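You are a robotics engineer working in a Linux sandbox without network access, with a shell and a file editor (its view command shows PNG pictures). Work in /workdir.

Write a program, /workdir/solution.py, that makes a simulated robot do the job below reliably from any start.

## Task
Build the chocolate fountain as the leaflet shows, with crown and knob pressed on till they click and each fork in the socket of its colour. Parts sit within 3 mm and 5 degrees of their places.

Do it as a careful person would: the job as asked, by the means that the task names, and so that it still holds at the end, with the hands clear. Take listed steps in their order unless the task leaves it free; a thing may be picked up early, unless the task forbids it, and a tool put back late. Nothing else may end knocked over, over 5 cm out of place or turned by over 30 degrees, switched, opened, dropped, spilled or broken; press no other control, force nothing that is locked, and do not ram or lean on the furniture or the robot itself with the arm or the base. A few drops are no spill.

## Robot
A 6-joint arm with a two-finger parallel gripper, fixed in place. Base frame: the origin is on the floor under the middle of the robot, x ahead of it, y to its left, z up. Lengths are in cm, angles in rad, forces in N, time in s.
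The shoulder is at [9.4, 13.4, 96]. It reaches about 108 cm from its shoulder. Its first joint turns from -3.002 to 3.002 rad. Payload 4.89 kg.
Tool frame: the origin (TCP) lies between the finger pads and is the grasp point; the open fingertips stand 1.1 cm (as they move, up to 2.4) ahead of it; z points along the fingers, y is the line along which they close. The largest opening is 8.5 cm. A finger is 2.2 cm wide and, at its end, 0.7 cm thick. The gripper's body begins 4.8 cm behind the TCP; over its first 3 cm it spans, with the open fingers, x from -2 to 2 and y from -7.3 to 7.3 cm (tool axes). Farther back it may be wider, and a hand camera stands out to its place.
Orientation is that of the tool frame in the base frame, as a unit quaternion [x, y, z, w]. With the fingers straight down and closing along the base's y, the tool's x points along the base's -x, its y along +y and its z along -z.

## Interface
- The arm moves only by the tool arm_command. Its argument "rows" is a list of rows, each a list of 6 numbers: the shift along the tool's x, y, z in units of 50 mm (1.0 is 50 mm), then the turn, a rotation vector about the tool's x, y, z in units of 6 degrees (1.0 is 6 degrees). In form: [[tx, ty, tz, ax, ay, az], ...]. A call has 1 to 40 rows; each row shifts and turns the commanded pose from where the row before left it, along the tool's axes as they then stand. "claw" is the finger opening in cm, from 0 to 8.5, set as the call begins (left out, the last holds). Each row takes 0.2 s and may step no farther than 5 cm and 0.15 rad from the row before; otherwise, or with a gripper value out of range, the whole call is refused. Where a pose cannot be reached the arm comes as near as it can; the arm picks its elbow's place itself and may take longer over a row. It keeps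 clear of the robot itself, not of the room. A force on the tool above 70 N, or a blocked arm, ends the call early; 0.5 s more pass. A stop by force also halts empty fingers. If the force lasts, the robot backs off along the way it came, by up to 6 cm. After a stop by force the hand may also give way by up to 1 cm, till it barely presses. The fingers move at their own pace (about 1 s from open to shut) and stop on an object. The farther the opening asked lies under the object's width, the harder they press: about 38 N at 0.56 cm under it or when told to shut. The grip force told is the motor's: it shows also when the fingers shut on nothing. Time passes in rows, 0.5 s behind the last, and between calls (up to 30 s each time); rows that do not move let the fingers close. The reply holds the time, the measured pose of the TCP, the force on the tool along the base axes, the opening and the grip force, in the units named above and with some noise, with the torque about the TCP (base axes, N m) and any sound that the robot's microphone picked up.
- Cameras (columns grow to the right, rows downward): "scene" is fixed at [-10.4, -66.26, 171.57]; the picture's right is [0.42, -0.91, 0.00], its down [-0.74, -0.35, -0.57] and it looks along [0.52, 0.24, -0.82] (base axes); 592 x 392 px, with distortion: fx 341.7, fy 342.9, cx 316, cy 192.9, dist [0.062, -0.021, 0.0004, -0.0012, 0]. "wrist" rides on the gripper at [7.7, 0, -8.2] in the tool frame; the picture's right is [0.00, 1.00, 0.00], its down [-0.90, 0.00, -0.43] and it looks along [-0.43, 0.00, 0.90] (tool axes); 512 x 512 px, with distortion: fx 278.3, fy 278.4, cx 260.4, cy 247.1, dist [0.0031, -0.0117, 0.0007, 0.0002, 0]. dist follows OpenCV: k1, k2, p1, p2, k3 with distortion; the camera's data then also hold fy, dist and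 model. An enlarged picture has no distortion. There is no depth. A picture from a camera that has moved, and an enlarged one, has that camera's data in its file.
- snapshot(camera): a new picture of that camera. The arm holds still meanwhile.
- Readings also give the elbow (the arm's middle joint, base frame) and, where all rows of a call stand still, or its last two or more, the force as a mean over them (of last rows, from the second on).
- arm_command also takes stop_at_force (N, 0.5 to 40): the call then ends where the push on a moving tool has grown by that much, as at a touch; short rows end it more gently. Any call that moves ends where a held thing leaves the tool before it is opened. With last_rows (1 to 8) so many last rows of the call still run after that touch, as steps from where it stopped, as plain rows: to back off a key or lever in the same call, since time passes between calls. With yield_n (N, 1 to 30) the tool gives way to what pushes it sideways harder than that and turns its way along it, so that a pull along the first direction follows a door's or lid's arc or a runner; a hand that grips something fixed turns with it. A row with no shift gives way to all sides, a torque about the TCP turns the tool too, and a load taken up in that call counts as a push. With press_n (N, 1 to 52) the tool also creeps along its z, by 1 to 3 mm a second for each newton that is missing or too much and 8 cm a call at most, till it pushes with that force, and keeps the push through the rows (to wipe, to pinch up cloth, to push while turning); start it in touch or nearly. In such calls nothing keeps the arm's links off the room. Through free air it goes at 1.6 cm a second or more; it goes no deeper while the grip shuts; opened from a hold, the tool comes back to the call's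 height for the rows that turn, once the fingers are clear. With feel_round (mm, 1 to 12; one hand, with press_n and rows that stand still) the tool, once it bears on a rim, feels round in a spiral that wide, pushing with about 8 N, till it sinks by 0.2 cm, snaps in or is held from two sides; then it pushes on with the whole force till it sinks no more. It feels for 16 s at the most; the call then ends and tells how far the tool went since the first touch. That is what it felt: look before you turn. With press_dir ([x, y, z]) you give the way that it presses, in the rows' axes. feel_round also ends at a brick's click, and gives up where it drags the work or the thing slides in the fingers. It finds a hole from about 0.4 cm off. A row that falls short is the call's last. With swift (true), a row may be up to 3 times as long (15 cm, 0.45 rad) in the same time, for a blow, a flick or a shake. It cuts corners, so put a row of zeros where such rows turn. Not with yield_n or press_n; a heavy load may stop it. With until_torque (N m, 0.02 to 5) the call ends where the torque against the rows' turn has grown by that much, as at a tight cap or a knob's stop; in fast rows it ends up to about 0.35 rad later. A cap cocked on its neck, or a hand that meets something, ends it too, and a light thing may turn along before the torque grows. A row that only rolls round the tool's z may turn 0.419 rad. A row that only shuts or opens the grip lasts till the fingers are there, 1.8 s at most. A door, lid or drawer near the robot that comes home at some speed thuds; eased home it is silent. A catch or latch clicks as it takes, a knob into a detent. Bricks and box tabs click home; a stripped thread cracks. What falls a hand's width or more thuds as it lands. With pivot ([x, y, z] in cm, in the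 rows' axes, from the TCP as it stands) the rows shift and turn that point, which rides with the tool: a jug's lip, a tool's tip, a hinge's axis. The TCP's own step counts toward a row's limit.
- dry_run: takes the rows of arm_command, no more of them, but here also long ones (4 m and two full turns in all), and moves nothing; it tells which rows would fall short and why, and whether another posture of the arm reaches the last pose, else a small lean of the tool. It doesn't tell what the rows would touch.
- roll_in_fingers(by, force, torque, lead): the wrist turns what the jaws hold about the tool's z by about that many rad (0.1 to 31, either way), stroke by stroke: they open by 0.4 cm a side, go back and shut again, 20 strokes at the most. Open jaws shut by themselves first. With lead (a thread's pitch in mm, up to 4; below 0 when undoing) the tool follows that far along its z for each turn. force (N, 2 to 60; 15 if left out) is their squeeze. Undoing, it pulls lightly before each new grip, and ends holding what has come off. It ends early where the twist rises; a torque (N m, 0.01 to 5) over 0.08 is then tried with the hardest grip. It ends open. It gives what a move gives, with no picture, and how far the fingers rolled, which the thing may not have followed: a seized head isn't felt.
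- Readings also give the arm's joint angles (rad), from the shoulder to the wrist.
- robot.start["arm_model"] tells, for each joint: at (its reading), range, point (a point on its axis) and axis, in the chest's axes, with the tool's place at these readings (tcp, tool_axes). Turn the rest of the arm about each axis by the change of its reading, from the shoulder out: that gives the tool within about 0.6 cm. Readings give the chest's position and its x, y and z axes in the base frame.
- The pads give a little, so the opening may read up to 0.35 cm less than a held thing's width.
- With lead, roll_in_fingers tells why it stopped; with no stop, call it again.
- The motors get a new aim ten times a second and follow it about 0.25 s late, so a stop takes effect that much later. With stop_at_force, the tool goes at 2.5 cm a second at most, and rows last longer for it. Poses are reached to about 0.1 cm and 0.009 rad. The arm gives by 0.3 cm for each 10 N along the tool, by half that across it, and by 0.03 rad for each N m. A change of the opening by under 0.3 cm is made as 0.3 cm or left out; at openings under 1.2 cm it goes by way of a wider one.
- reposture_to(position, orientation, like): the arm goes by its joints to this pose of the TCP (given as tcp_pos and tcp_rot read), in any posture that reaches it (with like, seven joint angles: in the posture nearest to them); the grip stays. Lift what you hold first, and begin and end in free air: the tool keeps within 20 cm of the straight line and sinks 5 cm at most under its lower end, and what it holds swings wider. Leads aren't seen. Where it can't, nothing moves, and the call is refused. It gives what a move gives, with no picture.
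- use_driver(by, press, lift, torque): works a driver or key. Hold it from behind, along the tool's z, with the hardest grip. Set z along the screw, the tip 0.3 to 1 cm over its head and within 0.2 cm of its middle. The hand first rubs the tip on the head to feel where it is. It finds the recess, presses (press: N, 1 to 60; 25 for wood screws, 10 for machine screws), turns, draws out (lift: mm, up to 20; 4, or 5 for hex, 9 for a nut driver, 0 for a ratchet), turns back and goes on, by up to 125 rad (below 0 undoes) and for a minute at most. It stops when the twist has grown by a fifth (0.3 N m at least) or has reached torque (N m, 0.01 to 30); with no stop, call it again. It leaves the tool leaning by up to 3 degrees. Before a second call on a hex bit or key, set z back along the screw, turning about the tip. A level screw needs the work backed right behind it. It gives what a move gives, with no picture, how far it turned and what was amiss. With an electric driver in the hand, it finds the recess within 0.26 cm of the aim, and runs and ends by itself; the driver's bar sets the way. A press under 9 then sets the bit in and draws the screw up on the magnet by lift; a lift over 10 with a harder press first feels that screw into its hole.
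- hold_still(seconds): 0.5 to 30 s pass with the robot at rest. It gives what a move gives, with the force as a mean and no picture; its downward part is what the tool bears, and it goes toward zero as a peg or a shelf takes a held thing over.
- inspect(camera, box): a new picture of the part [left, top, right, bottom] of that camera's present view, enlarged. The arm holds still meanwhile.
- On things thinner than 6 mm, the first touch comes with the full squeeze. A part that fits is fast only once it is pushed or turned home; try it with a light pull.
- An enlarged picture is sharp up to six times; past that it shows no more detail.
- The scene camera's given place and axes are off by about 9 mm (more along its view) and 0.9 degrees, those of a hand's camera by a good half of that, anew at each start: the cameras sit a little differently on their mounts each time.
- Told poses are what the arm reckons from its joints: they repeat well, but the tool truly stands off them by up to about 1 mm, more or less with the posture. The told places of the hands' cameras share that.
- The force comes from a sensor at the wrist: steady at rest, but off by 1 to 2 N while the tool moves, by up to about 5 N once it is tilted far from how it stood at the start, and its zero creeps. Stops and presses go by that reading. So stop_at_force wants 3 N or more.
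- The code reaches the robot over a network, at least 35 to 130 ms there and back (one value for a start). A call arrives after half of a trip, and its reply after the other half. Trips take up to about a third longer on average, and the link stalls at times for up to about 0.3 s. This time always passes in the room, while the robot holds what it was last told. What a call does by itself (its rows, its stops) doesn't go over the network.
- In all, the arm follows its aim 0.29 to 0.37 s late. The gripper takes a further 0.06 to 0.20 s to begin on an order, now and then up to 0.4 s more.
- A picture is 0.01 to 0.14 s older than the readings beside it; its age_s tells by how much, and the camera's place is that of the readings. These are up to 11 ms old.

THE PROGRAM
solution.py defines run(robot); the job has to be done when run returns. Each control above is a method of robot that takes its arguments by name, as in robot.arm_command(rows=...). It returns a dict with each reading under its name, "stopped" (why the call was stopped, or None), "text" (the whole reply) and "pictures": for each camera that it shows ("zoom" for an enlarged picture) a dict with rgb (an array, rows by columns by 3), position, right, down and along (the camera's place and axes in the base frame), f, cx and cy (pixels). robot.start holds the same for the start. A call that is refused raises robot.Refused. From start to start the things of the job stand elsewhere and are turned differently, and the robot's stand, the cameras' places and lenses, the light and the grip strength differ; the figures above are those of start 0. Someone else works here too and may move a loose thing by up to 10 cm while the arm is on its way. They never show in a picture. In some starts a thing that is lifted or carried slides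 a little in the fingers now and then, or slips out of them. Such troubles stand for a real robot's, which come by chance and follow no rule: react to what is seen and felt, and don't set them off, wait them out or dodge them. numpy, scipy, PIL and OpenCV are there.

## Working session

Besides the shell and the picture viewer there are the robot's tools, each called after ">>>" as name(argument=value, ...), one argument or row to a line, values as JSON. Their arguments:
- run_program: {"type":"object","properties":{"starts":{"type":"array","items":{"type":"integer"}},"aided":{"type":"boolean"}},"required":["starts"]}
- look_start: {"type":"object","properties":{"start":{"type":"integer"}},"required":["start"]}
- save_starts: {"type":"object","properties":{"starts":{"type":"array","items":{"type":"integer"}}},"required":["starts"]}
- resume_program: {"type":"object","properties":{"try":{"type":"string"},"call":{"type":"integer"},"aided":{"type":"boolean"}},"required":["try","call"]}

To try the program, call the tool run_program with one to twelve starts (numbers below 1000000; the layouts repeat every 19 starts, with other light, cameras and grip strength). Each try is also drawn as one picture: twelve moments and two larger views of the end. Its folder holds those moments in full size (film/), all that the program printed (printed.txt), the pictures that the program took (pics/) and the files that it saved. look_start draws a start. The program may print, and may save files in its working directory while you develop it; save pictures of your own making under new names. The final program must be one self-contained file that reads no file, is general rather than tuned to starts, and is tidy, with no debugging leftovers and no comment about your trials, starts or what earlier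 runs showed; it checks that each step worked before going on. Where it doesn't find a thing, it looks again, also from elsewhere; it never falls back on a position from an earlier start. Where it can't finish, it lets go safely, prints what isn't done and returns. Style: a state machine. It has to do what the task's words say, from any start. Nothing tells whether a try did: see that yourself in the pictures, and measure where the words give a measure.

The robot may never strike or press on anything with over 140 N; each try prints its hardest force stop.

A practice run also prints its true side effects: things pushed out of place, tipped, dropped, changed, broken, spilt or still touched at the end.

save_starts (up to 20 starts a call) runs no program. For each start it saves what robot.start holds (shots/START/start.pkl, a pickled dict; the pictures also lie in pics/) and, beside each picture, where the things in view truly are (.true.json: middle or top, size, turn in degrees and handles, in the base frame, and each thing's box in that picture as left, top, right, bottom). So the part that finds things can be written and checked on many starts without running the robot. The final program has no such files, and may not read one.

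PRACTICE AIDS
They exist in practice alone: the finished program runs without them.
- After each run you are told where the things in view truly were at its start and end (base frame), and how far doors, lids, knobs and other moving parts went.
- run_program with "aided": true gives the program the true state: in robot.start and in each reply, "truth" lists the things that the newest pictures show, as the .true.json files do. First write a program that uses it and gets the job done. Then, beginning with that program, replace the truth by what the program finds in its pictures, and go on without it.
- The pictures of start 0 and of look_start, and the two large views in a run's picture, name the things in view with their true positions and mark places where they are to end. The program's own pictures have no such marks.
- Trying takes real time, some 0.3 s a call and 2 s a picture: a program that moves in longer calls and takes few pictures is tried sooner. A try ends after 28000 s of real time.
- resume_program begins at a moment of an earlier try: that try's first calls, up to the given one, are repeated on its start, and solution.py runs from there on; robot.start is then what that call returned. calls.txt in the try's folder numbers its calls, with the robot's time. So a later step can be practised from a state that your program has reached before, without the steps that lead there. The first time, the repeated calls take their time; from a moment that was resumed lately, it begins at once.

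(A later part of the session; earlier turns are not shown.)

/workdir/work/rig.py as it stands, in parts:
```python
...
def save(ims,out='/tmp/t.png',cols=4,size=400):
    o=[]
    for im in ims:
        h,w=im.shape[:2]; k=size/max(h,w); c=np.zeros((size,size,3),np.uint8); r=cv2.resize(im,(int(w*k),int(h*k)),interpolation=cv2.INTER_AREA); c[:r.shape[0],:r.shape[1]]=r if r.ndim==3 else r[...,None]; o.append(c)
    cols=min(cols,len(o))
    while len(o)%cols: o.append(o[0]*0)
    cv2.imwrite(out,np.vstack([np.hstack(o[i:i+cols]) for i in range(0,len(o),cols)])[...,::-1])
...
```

```bash
cd /workdir; python3 - <<'E'
import glob,os
import numpy as np,cv2
from PIL import Image,ImageDraw
W=400
im=Image.new('RGB',(W*4,W*3))
for k,s in enumerate(range(194,206)):
    d=f'runs/054_start{s}'
    z=sorted(glob.glob(d+'/pics/*_zoom.png'),key=lambda p:int(os.path.basename(p).split('_')[0]))[-3:]
    def sat(p):
        h=cv2.cvtColor(np.array(Image.open(p).convert('RGB')),cv2.COLOR_RGB2HSV).astype(int)
        m=h[...,1]>110
        return min(((h[...,0]>95)&(h[...,0]<125)&m).sum(),((h[...,0]>45)&(h[...,0]<85)&m).sum(),((h[...,0]>21)&(h[...,0]<35)&(h[...,1]>150)).sum(),(((h[...,0]<4)|(h[...,0]>174))&(h[...,1]>150)).sum())
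    a=Image.open(max(z,key=sat)).convert('RGB').resize((W,W),Image.LANCZOS)
    ImageDraw.Draw(a).text((4,4),str(s),fill=(255,255,0))
    im.paste(a,((k%4)*W,(k//4)*W))
im.save('/tmp/final.png')
E
cmp solution.py runs/054_start205/solution.py && echo same; python3 -m pyflakes solution.py 2>&1 | head
```

```text
same
python3.13: No module named pyflakes
```

View /tmp/final.png

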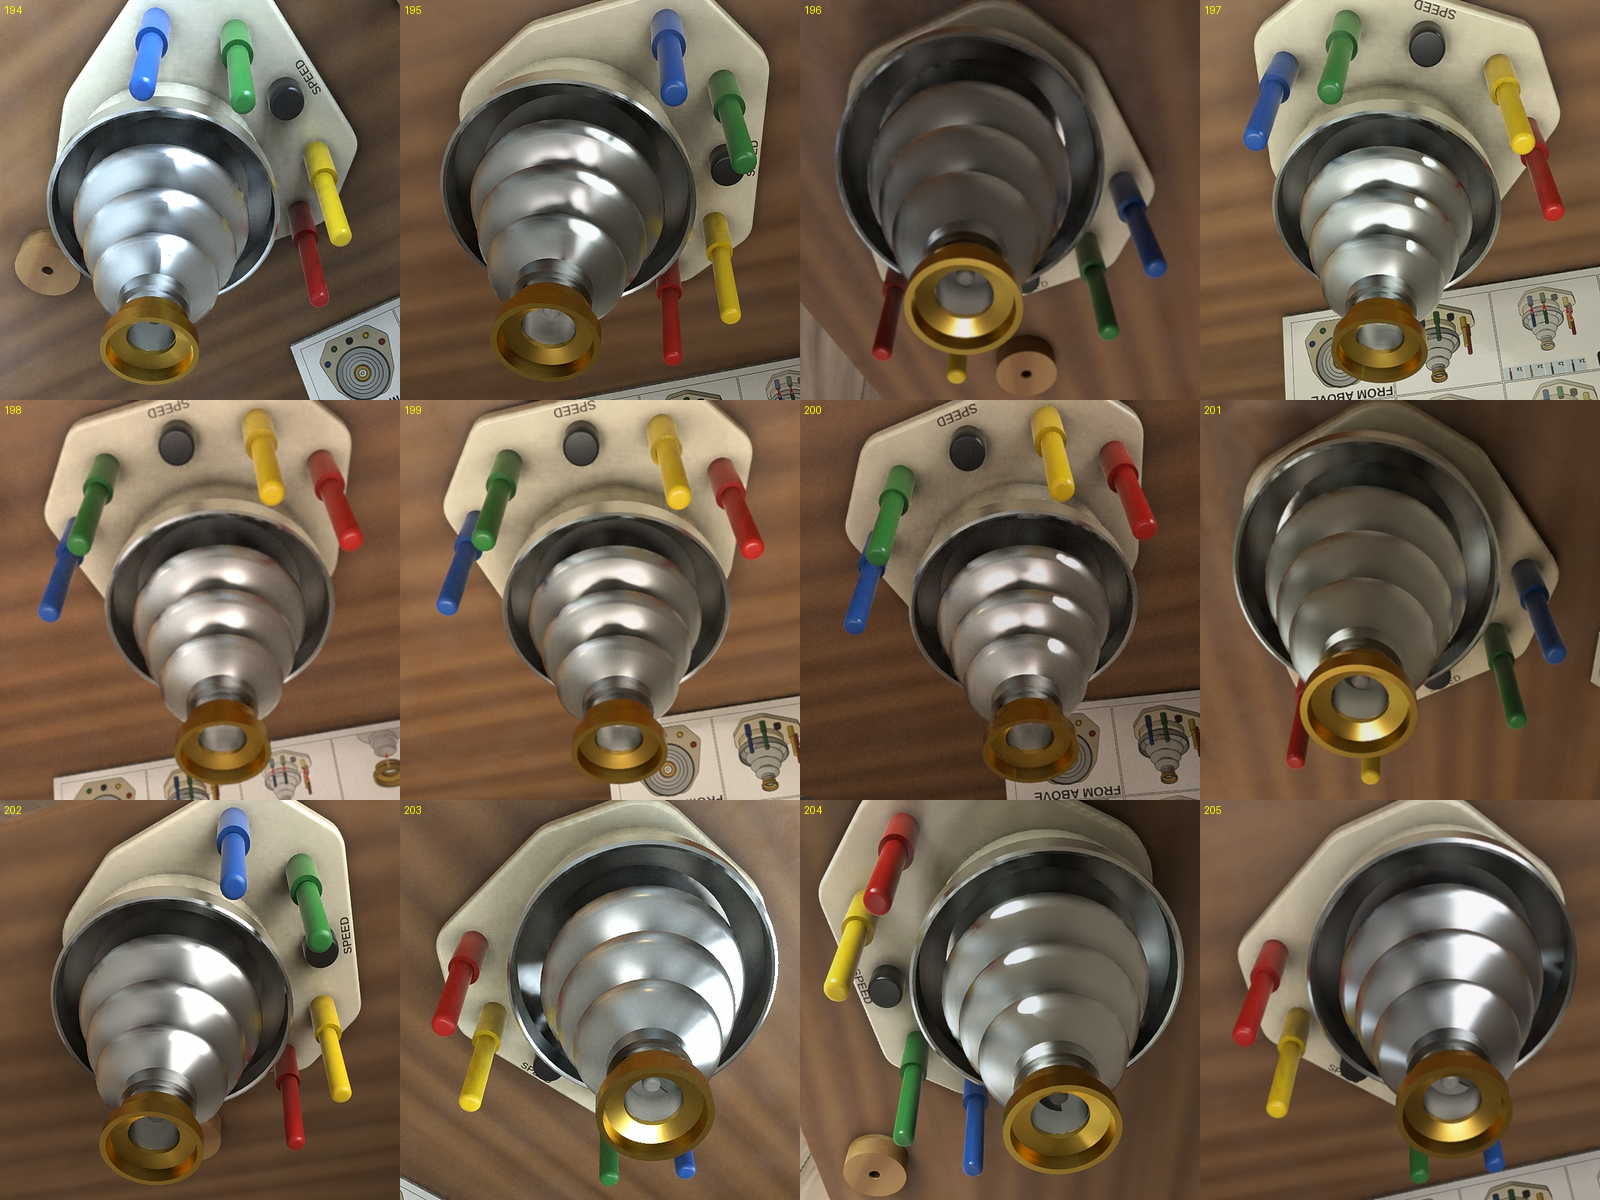

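>>> run_program(
  starts=[206,207,208,209,210,211,212,213,214,215],
)

```text
start 206: the program ran to its end; ended at 597 s after 348 calls; force stops 0; side effects: none; picture: runs/055_start206/film.png
truly, at the start (base frame, cm): fountain base middle [55.0, -59.2, 77.5], turned 34.0 degrees; fountain basin middle [74.0, -39.0, 75.7], turned -136.0 degrees; auger middle [33.5, -51.8, 81.0], turned -97.0 degrees; fountain column middle [19.3, -64.9, 81.1], turned 80.0 degrees; large tier middle [48.4, -84.4, 75.2], turned -22.0 degrees; medium tier middle [100.7, -39.7, 75.2], turned 169.0 degrees; small tier middle [73.0, -13.1, 75.2], turned 151.0 degrees; green dipping fork middle [63.8, -19.3, 76.0], turned -128.0 degrees; red dipping fork middle [61.3, -22.4, 76.0], turned -128.0 degrees; blue dipping fork middle [58.8, -25.6, 76.0], turned -128.0 degrees; yellow dipping fork middle [56.3, -28.8, 76.0], turned -128.0 degrees; fountain crown middle [88.6, -14.3, 75.1], turned -43.0 degrees; speed knob middle [41.9, -34.8, 74.9], turned -173.0 degrees; fork rest middle [60.2, -24.2, 74.9], turned -128.0 degrees
truly, at the end (base frame, cm): fountain base middle [55.0, -59.2, 77.5], turned 34.0 degrees; fountain basin middle [53.5, -56.9, 80.2], turned -162.0 degrees; auger middle [53.5, -57.0, 85.6], turned 25.0 degrees; fountain column middle [53.5, -57.0, 85.9], turned 154.0 degrees; large tier middle [53.4, -57.0, 83.8], turned -2.0 degrees; medium tier middle [53.5, -57.0, 87.0], turned 133.0 degrees; small tier middle [53.5, -57.0, 90.0], turned 115.0 degrees; green dipping fork middle [63.4, -62.4, 81.7], turned 140.0 degrees; red dipping fork middle [49.7, -67.2, 81.7], turned 139.0 degrees; blue dipping fork middle [64.4, -57.4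, 81.7], turned -50.0 degrees; yellow dipping fork middle [54.7, -68.2, 81.7], turned 117.0 degrees; fountain crown middle [53.5, -57.0, 93.3], turned -81.0 degrees; speed knob middle [59.3, -65.7, 76.9], turned 141.0 degrees; auger stand middle [33.5, -51.8, 75.2], turned -97.0 degrees
The fountain is built.

start 207: the program ran to its end; ended at 780 s after 414 calls; force stops 0; side effects: none; picture: runs/055_start207/film.png
truly, at the start (base frame, cm): fountain base middle [54.8, -51.1, 77.5], turned 11.0 degrees; fountain basin middle [79.8, -34.4, 75.7], turned -134.0 degrees; auger middle [29.8, -62.5, 81.0], turned -146.0 degrees; fountain column middle [24.4, -68.4, 81.1], turned -105.0 degrees; large tier middle [40.9, -76.7, 75.2], turned 106.0 degrees; medium tier middle [93.9, -14.9, 75.2], turned -37.0 degrees; small tier middle [79.0, -7.9, 75.2], turned 114.0 degrees; green dipping fork middle [67.4, -13.4, 76.0], turned -135.0 degrees; red dipping fork middle [64.6, -16.3, 76.0], turned -135.0 degrees; blue dipping fork middle [61.8, -19.1, 76.0], turned -135.0 degrees; yellow dipping fork middle [58.9, -22.1, 76.0], turned -135.0 degrees; fountain crown middle [103.4, -34.9, 75.1], turned 172.0 degrees; speed knob middle [83.9, -0.9, 74.9], turned -127.0 degrees; fork rest middle [63.3, -17.9, 74.9], turned -135.0 degrees
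truly, at the end (base frame, cm): fountain base middle [54.8, -51.1, 77.5], turned 11.0 degrees; fountain basin middle [54.3, -48.4, 80.2], turned -153.0 degrees; auger middle [54.3, -48.5, 85.6], turned 12.0 degrees; fountain column middle [54.3, -48.5, 85.9], turned -169.0 degrees; large tier middle [54.2, -48.5, 83.8], turned 121.0 degrees; medium tier middle [54.3, -48.4, 87.0], turned -76.0 degrees; small tier middle [54.2, -48.5, 90.0], turned 76.0 degrees; green dipping fork middle [61.3, -57.1, 81.7], turned 150.0 degrees; red dipping fork middle [46.9, -56.4, 81.7], turned 130.0 degrees; blue dipping fork middle [64.2, -53.0, 81.7], turned -53.0 degrees; yellow dipping fork middle [51.2, -59.3, 81.7], turned 158.0 degrees; fountain crown middle [54.3, -48.5, 93.3], turned 146.0 degrees; speed knob middle [56.4, -58.7, 76.9], turned -170.0 degrees
column, carry: it slipped out of the fingers
large tier, verify: it is not seen on its seat
The fountain is built.

start 208: the program ran to its end; ended at 557 s after 343 calls; force stops 0; side effects: none; picture: runs/055_start208/film.png
truly, at the start (base frame, cm): fountain base middle [47.5, -48.1, 77.5], turned -140.0 degrees; fountain basin middle [68.8, -36.0, 75.7], turned -125.0 degrees; auger middle [22.2, -44.0, 81.0], turned -131.0 degrees; fountain column middle [11.4, -72.7, 81.1], turned 71.0 degrees; large tier middle [35.9, -66.6, 75.2], turned -110.0 degrees; medium tier middle [75.4, -9.2, 75.2], turned -115.0 degrees; small tier middle [92.4, -17.3, 75.2], turned -70.0 degrees; green dipping fork middle [63.4, -12.5, 76.0], turned -137.0 degrees; red dipping fork middle [60.5, -15.2, 76.0], turned -137.0 degrees; blue dipping fork middle [57.6, -17.9, 76.0], turned -137.0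 degrees; yellow dipping fork middle [54.6, -20.8, 76.0], turned -137.0 degrees; fountain crown middle [65.2, -3.8, 75.1], turned -112.0 degrees; speed knob middle [46.4, -27.3, 74.9], turned -166.0 degrees; auger stand middle [22.2, -44.0, 75.2], turned -131.0 degrees
truly, at the end (base frame, cm): fountain base middle [47.5, -48.1, 77.5], turned -140.0 degrees; fountain basin middle [49.3, -50.2, 80.2], turned -145.0 degrees; auger middle [49.2, -50.3, 85.6], turned -146.0 degrees; fountain column middle [49.2, -50.2, 85.9], turned 100.0 degrees; large tier middle [49.2, -50.2, 83.8], turned -90.0 degrees; medium tier middle [49.2, -50.2, 87.0], turned -155.0 degrees; small tier middle [49.2, -50.3, 90.0], turned -111.0 degrees; green dipping fork middle [38.8, -45.8, 81.7], turned 76.0 degrees; red dipping fork middle [51.8, -39.7, 81.7], turned -44.0 degrees; blue dipping fork middle [38.4, -51.0, 81.7], turned 126.0 degrees; yellow dipping fork middle [46.8, -39.2, 81.7], turned -36.0 degrees; fountain crown middle [49.2, -50.2, 93.3], turned 168.0 degrees; speed knob middle [42.5, -42.2, 76.9], turned 145.0 degrees
The fountain is built.

start 209: the program ran to its end; ended at 571 s after 339 calls; force stops 0; side effects: none; picture: runs/055_start209/film.png
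truly, at the start (base frame, cm): fountain base middle [48.3, -46.9, 77.5], turned 46.0 degrees; fountain basin middle [71.4, -37.4, 75.7], turned -136.0 degrees; auger middle [32.6, -62.2, 81.0], turned -110.0 degrees; fountain column middle [25.1, -51.2, 81.1], turned -26.0 degrees; large tier middle [25.1, -76.8, 75.2], turned 97.0 degrees; medium tier middle [80.1, -24.2, 75.2], turned 143.0 degrees; small tier middle [90.4, -17.3, 75.2], turned -31.0 degrees; green dipping fork middle [60.3, -12.3, 76.0], turned -114.0 degrees; red dipping fork middle [58.6, -16.0, 76.0], turned -114.0 degrees; blue dipping fork middle [57.0, -19.6, 76.0], turned -114.0 degrees; yellow dipping fork middle [55.3, -23.4, 76.0], turned -114.0 degrees; fountain crown middle [75.5, -13.3, 75.1], turned -142.0 degrees; speed knob middle [34.3, -32.7, 74.9], turned -149.0 degrees; fork rest middle [57.9, -18.0, 74.9], turned -114.0 degrees
truly, at the end (base frame, cm): fountain base middle [48.3, -46.9, 77.5], turned 46.0 degrees; fountain basin middle [46.4, -45.0, 80.2], turned -129.0 degrees; auger middle [46.4, -45.1, 85.6], turned 46.0 degrees; fountain column middle [46.4, -45.0, 85.9], turned 46.0 degrees; large tier middle [46.4, -45.0, 83.8], turned 122.0 degrees; medium tier middle [46.4, -45.0, 87.0], turned 109.0 degrees; small tier middle [46.4, -45.0, 90.0], turned -75.0 degrees; green dipping fork middle [57.2, -48.3, 81.7], turned -178.0 degrees; red dipping fork middle [44.8, -55.9, 81.7], turned 162.0 degrees; blue dipping fork middle [57.1, -43.2, 81.7], turned -88.0 degrees; yellow dipping fork middle [50.0, -55.8, 81.7], turned 150.0 degrees; fountain crown middle [46.4, -45.0, 93.3], turned 174.0 degrees; speed knob middle [53.9, -52.4, 76.9], turned -174.0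 degrees
The fountain is built.

start 210: the program ran to its end; ended at 555 s after 349 calls; force stops 0; side effects: none; picture: runs/055_start210/film.png
truly, at the start (base frame, cm): fountain base middle [50.0, -42.8, 77.5], turned 135.0 degrees; fountain basin middle [70.3, -30.1, 75.7], turned -146.0 degrees; auger middle [35.4, -52.6, 81.0], turned -118.0 degrees; fountain column middle [33.3, -37.4, 81.1], turned 40.0 degrees; large tier middle [40.9, -71.8, 75.2], turned 33.0 degrees; medium tier middle [89.8, -26.2, 75.2], turned 46.0 degrees; small tier middle [62.9, -7.7, 75.2], turned -120.0 degrees; green dipping fork middle [50.5, -14.7, 76.0], turned -136.0 degrees; red dipping fork middle [47.6, -17.5, 76.0], turned -136.0 degrees; blue dipping fork middle [44.7, -20.3, 76.0], turned -136.0 degrees; yellow dipping fork middle [41.8, -23.2, 76.0], turned -136.0 degrees; fountain crown middle [78.7, 0.3, 75.1], turned -165.0 degrees; speed knob middle [69.3, 3.3, 74.9], turned -68.0 degrees; fork rest middle [46.3, -19.1, 74.9], turned -136.0 degrees
truly, at the end (base frame, cm): fountain base middle [50.0, -42.8, 77.5], turned 135.0 degrees; fountain basin middle [48.2, -44.7, 80.2], turned -162.0 degrees; auger middle [48.1, -44.8, 85.6], turned 133.0 degrees; fountain column middle [48.1, -44.8, 85.9], turned 16.0 degrees; large tier middle [48.1, -44.8, 83.8], turned 47.0 degrees; medium tier middle [48.0, -44.8, 87.0], turned 21.0 degrees; small tier middle [48.1, -44.8, 90.0], turned -155.0 degrees; green dipping fork middle [51.6, -34.0, 81.7], turned -60.0 degrees; red dipping fork middle [58.9, -46.4, 81.7], turned -59.0 degrees; blue dipping fork middle [46.5, -33.9, 81.7], turned -50.0 degrees; yellow dipping fork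 middle [58.9, -41.4, 81.7], turned -62.0 degrees; fountain crown middle [48.1, -44.8, 93.3], turned 151.0 degrees; speed knob middle [55.6, -37.4, 76.9], turned -143.0 degrees; auger stand middle [35.4, -52.6, 75.2], turned -118.0 degrees
The fountain is built.

start 211: the program ran to its end; ended at 633 s after 378 calls; force stops 0; side effects: none; picture: runs/055_start211/film.png
truly, at the start (base frame, cm): fountain base middle [54.2, -41.9, 77.5], turned -30.0 degrees; fountain basin middle [72.3, -28.2, 75.7], turned -133.0 degrees; auger middle [32.7, -46.2, 81.0], turned -114.0 degrees; fountain column middle [24.5, -57.3, 81.1], turned 165.0 degrees; large tier middle [43.1, -62.3, 75.2], turned -139.0 degrees; medium tier middle [88.0, -20.3, 75.2], turned -155.0 degrees; small tier middle [96.8, -3.2, 75.2], turned 112.0 degrees; green dipping fork middle [68.9, -9.7, 76.0], turned -133.0 degrees; red dipping fork middle [66.2, -12.6, 76.0], turned -133.0 degrees; blue dipping fork middle [63.5, -15.5, 76.0], turned -133.0 degrees; yellow dipping fork middle [60.6, -18.6, 76.0], turned -133.0 degrees; fountain crown middle [93.4, 8.4, 75.1], turned 50.0 degrees; speed knob middle [45.7, -21.6, 74.9], turned 70.0 degrees; auger stand middle [32.7, -46.2, 75.2], turned -114.0 degrees; fork rest middle [64.9, -14.3, 74.9], turned -133.0 degrees
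truly, at the end (base frame, cm): fountain base middle [54.2, -41.9, 77.5], turned -30.0 degrees; fountain basin middle [55.6, -39.5, 80.2], turned -144.0 degrees; auger middle [55.5, -39.6, 85.6], turned -20.0 degrees; fountain column middle [55.5, -39.6, 85.9], turned -146.0 degrees; large tier middle [55.5, -39.7, 83.8], turned -118.0 degrees; medium tier middle [55.5, -39.7, 87.0], turned 176.0 degrees; small tier middle [55.5, -39.7, 90.0], turned 75.0 degrees; green dipping fork middle [55.1, -50.9, 81.7], turned 168.0 degrees; red dipping fork middle [44.7, -40.9, 81.7], turned 96.0 degrees; blue dipping fork middle [60.0, -49.5, 81.7], turned 166.0 degrees; yellow dipping fork middle [46.1, -45.7, 81.7], turned 155.0 degrees; fountain crown middle [55.5, -39.6, 93.3], turned 0.0 degrees; speed knob middle [50.3, -48.7, 76.9], turned 51.0 degrees; auger stand middle [32.7, -46.2, 75.2], turned -114.0 degrees
small tier, grasp: it is not where it was seen
The fountain is built.

start 212: the program ran to its end; ended at 644 s after 385 calls; force stops 0; side effects: none; picture: runs/055_start212/film.png
truly, at the start (base frame, cm): fountain base middle [41.3, -55.8, 77.5], turned -135.0 degrees; fountain basin middle [69.1, -46.5, 75.7], turned -113.0 degrees; auger middle [27.8, -66.3, 81.0], turned -99.0 degrees; fountain column middle [23.1, -76.0, 81.1], turned -39.0 degrees; large tier middle [50.0, -84.5, 75.2], turned 167.0 degrees; medium tier middle [83.0, -33.5, 75.2], turned -90.0 degrees; small tier middle [97.9, -24.2, 75.2], turned 2.0 degrees; green dipping fork middle [58.3, -26.5, 76.0], turned -156.0 degrees; red dipping fork middle [54.6, -28.1, 76.0], turned -156.0 degrees; blue dipping fork middle [51.0, -29.8, 76.0],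 turned -156.0 degrees; yellow dipping fork middle [47.2, -31.5, 76.0], turned -156.0 degrees; fountain crown middle [67.9, -10.5, 75.1], turned 4.0 degrees; speed knob middle [80.4, -7.8, 74.9], turned 146.0 degrees; fork rest middle [52.8, -29.2, 74.9], turned -156.0 degrees
truly, at the end (base frame, cm): fountain base middle [41.3, -55.8, 77.5], turned -135.0 degrees; fountain basin middle [43.3, -57.7, 80.2], turned -101.0 degrees; auger middle [43.3, -57.7, 85.6], turned -135.0 degrees; fountain column middle [43.2, -57.7, 85.9], turned -16.0 degrees; large tier middle [43.2, -57.7, 83.8], turned 176.0 degrees; medium tier middle [43.3, -57.8, 87.0], turned -125.0 degrees; small tier middle [43.3, -57.7, 90.0], turned -42.0 degrees; green dipping fork middle [32.6, -54.4, 81.7], turned 39.0 degrees; red dipping fork middle [45.0, -47.0, 81.7], turned -28.0 degrees; blue dipping fork middle [32.5, -59.4, 81.7], turned 140.0 degrees; yellow dipping fork middle [39.9, -46.9, 81.7], turned -10.0 degrees; fountain crown middle [43.2, -57.7, 93.3], turned -40.0 degrees; speed knob middle [35.8, -50.3, 76.9], turned 72.0 degrees; fork rest middle [53.0, -29.1, 74.9], turned -156.0 degrees
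basin, grasp: it is not where it was seen
The fountain is built.

start 213: the program ran to its end; ended at 591 s after 349 calls; force stops 0; side effects: none; picture: runs/055_start213/film.png
truly, at the start (base frame, cm): fountain base middle [36.4, -58.6, 77.5], turned 138.0 degrees; fountain basin middle [67.2, -45.6, 75.7], turned -133.0 degrees; auger middle [25.4, -71.4, 81.0], turned -108.0 degrees; fountain column middle [13.3, -87.7, 81.1], turned 10.0 degrees; large tier middle [34.4, -86.8, 75.2], turned 76.0 degrees; medium tier middle [85.2, -17.2, 75.2], turned 4.0 degrees; small tier middle [60.5, -20.9, 75.2], turned -81.0 degrees; green dipping fork middle [54.3, -33.8, 76.0], turned -125.0 degrees; red dipping fork middle [52.0, -37.1, 76.0], turned -125.0 degrees; blue dipping fork middle [49.7, -40.4, 76.0], turned -125.0 degrees; yellow dipping fork middle [47.3, -43.7, 76.0], turned -125.0 degrees; fountain crown middle [78.8, -38.7, 75.1], turned 50.0 degrees; speed knob middle [94.8, -51.7, 74.9], turned -169.0 degrees; fork rest middle [50.9, -38.9, 74.9], turned -125.0 degrees
truly, at the end (base frame, cm): fountain base middle [36.4, -58.6, 77.5], turned 138.0 degrees; fountain basin middle [34.6, -60.6, 80.2], turned -146.0 degrees; auger middle [34.6, -60.7, 85.6], turned 134.0 degrees; fountain column middle [34.6, -60.7, 85.9], turned 19.0 degrees; large tier middle [34.6, -60.6, 83.8], turned 80.0 degrees; medium tier middle [34.5, -60.7, 87.0], turned -48.0 degrees; small tier middle [34.5, -60.7, 90.0], turned -123.0 degrees; green dipping fork middle [37.5, -49.7, 81.7], turned -47.0 degrees; red dipping fork middle [45.4, -61.8, 81.7], turned -87.0 degrees; blue dipping fork middle [32.4, -50.0, 81.7], turned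 -7.0 degrees; yellow dipping fork middle [45.3, -56.7, 81.7], turned -86.0 degrees; fountain crown middle [34.6, -60.7, 93.3], turned 18.0 degrees; speed knob middle [41.6, -52.9, 76.9], turned 178.0 degrees; fork rest middle [51.0, -38.8, 74.9], turned -125.0 degrees
The fountain is built.

start 214: the program ran to its end; ended at 557 s after 346 calls; force stops 0; side effects: none; picture: runs/055_start214/film.png
truly, at the start (base frame, cm): fountain base middle [47.4, -39.4, 77.5], turned 122.0 degrees; fountain basin middle [70.8, -30.3, 75.7], turned 42.0 degrees; auger middle [28.8, -54.5, 81.0], turned -154.0 degrees; fountain column middle [18.7, -45.1, 81.1], turned 77.0 degrees; large tier middle [36.8, -66.7, 75.2], turned 5.0 degrees; medium tier middle [93.3, -19.0, 75.2], turned -35.0 degrees; small tier middle [68.3, -0.3, 75.2], turned -38.0 degrees; green dipping fork middle [63.1, -10.5, 76.0], turned -135.0 degrees; red dipping fork middle [60.2, -13.3, 76.0], turned -135.0 degrees; blue dipping fork middle [57.3, -16.1, 76.0], turned -135.0 degrees; yellow dipping fork middle [54.4, -19.0, 76.0], turned -135.0 degrees; fountain crown middle [79.5, -6.9, 75.1], turned -180.0 degrees; speed knob middle [102.0, -11.8, 74.9], turned -155.0 degrees; fork rest middle [58.9, -14.9, 74.9], turned -135.0 degrees
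truly, at the end (base frame, cm): fountain base middle [47.4, -39.4, 77.5], turned 122.0 degrees; fountain basin middle [45.2, -40.8, 80.2], turned 14.0 degrees; auger middle [45.1, -40.8, 85.6], turned 116.0 degrees; fountain column middle [45.1, -40.9, 85.9], turned 121.0 degrees; large tier middle [45.1, -40.9, 83.8], turned 30.0 degrees; medium tier middle [45.2, -40.9, 87.0], turned -73.0 degrees; small tier middle [45.2, -40.9, 90.0], turned -86.0 degrees; green dipping fork middle [50.8, -31.1, 81.7], turned -62.0 degrees; red dipping fork middle [55.2, -44.9, 81.7], turned -162.0 degrees; blue dipping fork middle [45.9, -30.0, 81.7], turned -23.0 degrees; yellow dipping fork middle [56.4, -39.9, 81.7], turned -103.0 degrees; fountain crown middle [45.1, -40.9, 93.3], turned 143.0 degrees; speed knob middle [54.0, -35.3, 76.9], turned -163.0 degrees
The fountain is built.

start 215: the program ran to its end; ended at 609 s after 344 calls; force stops 0; side effects: none; picture: runs/055_start215/film.png
truly, at the start (base frame, cm): fountain base middle [28.6, -53.4, 77.5], turned -48.0 degrees; fountain basin middle [58.2, -43.1, 75.7], turned -132.0 degrees; auger middle [12.7, -63.0, 81.0], turned -151.0 degrees; fountain column middle [44.9, -63.4, 81.1], turned 140.0 degrees; large tier middle [36.5, -78.9, 75.2], turned -29.0 degrees; medium tier middle [64.3, -15.0, 75.2], turned 57.0 degrees; small tier middle [79.6, -5.9, 75.2], turned 9.0 degrees; green dipping fork middle [49.0, -28.5, 76.0], turned -135.0 degrees; red dipping fork middle [46.2, -31.3, 76.0], turned -135.0 degrees; blue dipping fork middle [43.4, -34.2, 76.0], turned -135.0 degrees; yellow dipping fork middle [40.5, -37.1, 76.0], turned -135.0 degrees; fountain crown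 middle [66.1, -27.5, 75.1], turned 54.0 degrees; speed knob middle [51.4, -18.2, 74.9], turned 71.0 degrees; auger stand middle [12.7, -63.0, 75.2], turned -151.0 degrees
truly, at the end (base frame, cm): fountain base middle [28.6, -53.4, 77.5], turned -48.0 degrees; fountain basin middle [30.7, -51.5, 80.2], turned -159.0 degrees; auger middle [30.6, -51.6, 85.6], turned -41.0 degrees; fountain column middle [30.6, -51.5, 85.9], turned 72.0 degrees; large tier middle [30.5, -51.5, 83.8], turned -27.0 degrees; medium tier middle [30.6, -51.6, 87.0], turned 9.0 degrees; small tier middle [30.6, -51.6, 90.0], turned -59.0 degrees; green dipping fork middle [26.6, -62.2, 81.7], turned 158.0 degrees; red dipping fork middle [20.0, -49.3, 81.7], turned -12.0 degrees; blue dipping fork middle [31.8, -62.3, 81.7], turned 159.0 degrees; yellow dipping fork middle [19.7, -54.4, 81.7], turned 155.0 degrees; fountain crown middle [30.6, -51.5, 93.3], turned 16.0 degrees; speed knob middle [22.8, -58.6, 76.9], turned 22.0 degrees; fork rest middle [44.9, -32.9, 74.9], turned -135.0 degrees
The fountain is built.
```

```bash
cd /workdir; python3 - <<'E'
import glob,os
import numpy as np,cv2
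from PIL import Image,ImageDraw
W=320
im=Image.new('RGB',(W*5,W*2))
for k,s in enumerate(range(206,216)):
    d=f'runs/055_start{s}'
    z=sorted(glob.glob(d+'/pics/*_zoom.png'),key=lambda p:int(os.path.basename(p).split('_')[0]))[-3:]
    def sat(p):
        h=cv2.cvtColor(np.array(Image.open(p).convert('RGB')),cv2.COLOR_RGB2HSV).astype(int)
        m=h[...,1]>110
        return min(((h[...,0]>95)&(h[...,0]<125)&m).sum(),((h[...,0]>45)&(h[...,0]<85)&m).sum(),((h[...,0]>21)&(h[...,0]<35)&(h[...,1]>150)).sum(),(((h[...,0]<4)|(h[...,0]>174))&(h[...,1]>150)).sum())
    a=Image.open(max(z,key=sat)).convert('RGB').resize((W,W),Image.LANCZOS)
    ImageDraw.Draw(a).text((4,4),str(s),fill=(255,255,0))
    im.paste(a,((k%5)*W,(k//5)*W))
im.save('/tmp/final2.png')
E
cmp solution.py runs/055_start215/solution.py && echo same; grep -nE "open\(|pickle|truth|RESUME|DROP|import os" solution.py; cat runs/05[45]_*/printed.txt | sort | uniq -c
```

```text
same
     22 The fountain is built.
      2 basin, carry: it slipped out of the fingers
      2 basin, grasp: it is not where it was seen
      1 column, carry: it slipped out of the fingers
      1 crown, grasp: it is not where it was seen
      1 knob, grasp: it is not where it was seen
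      1 large tier, carry: it slipped out of the fingers
      1 large tier, verify: it is not seen on its seat
      1 medium tier, carry: it slipped out of the fingers
      1 small tier, grasp: it is not where it was seen
```

View /tmp/final2.png

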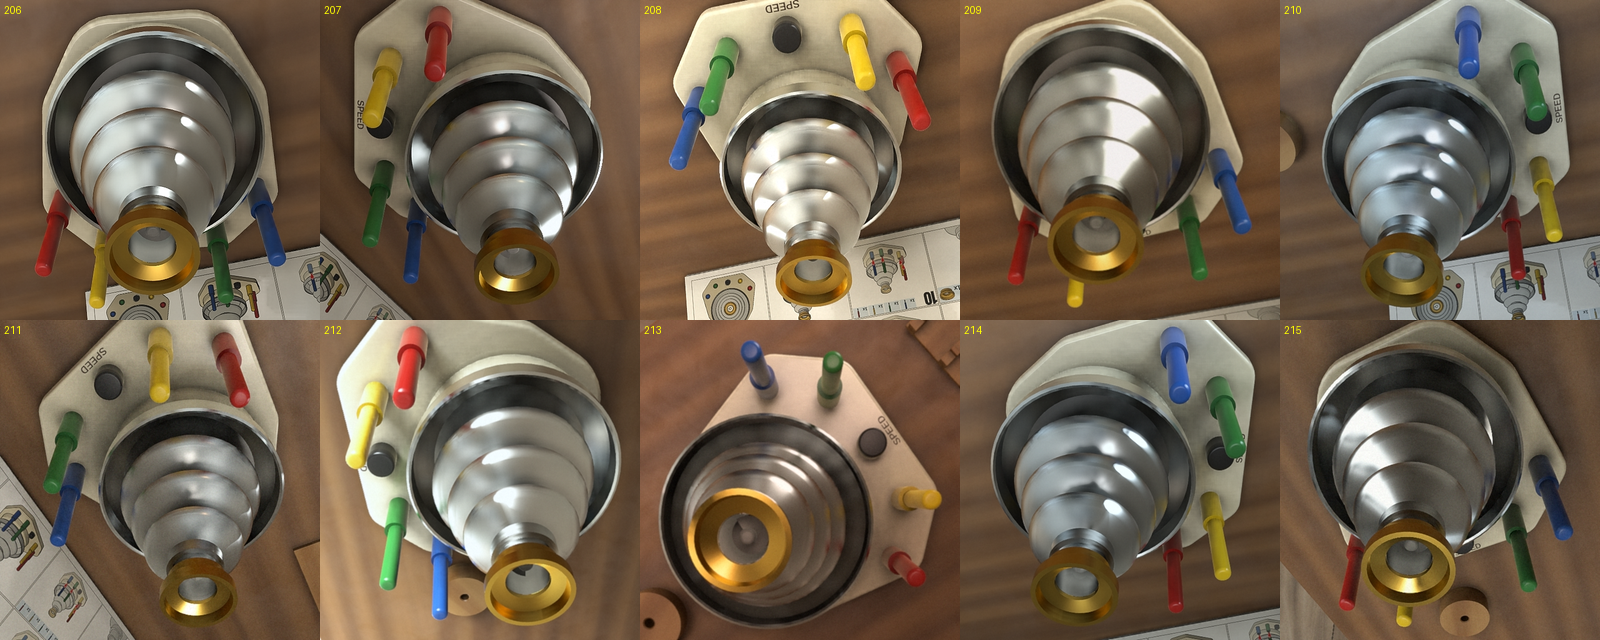

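View /workdir/runs/055_start207/film.png

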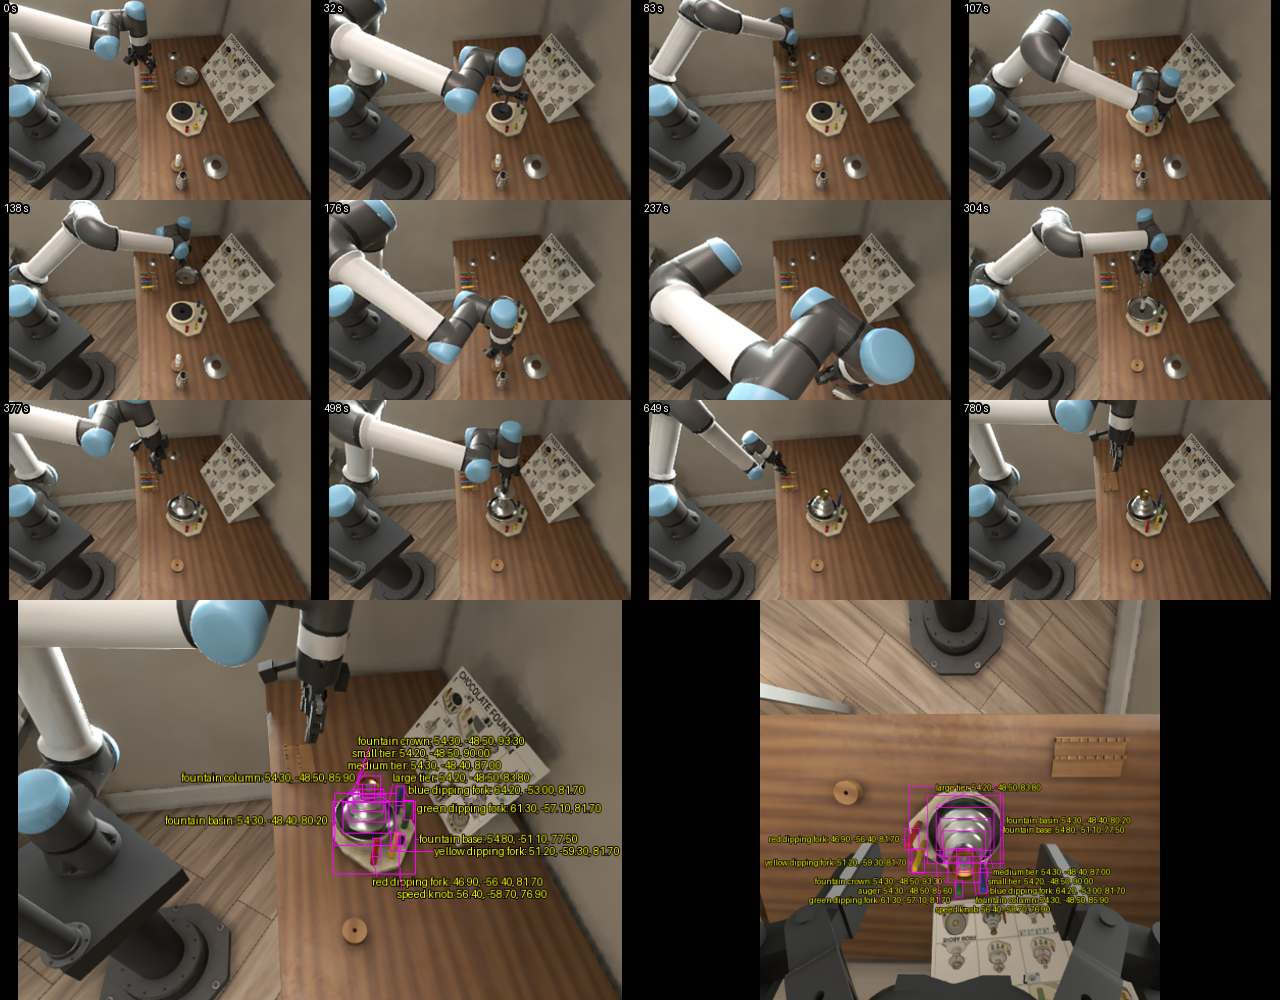

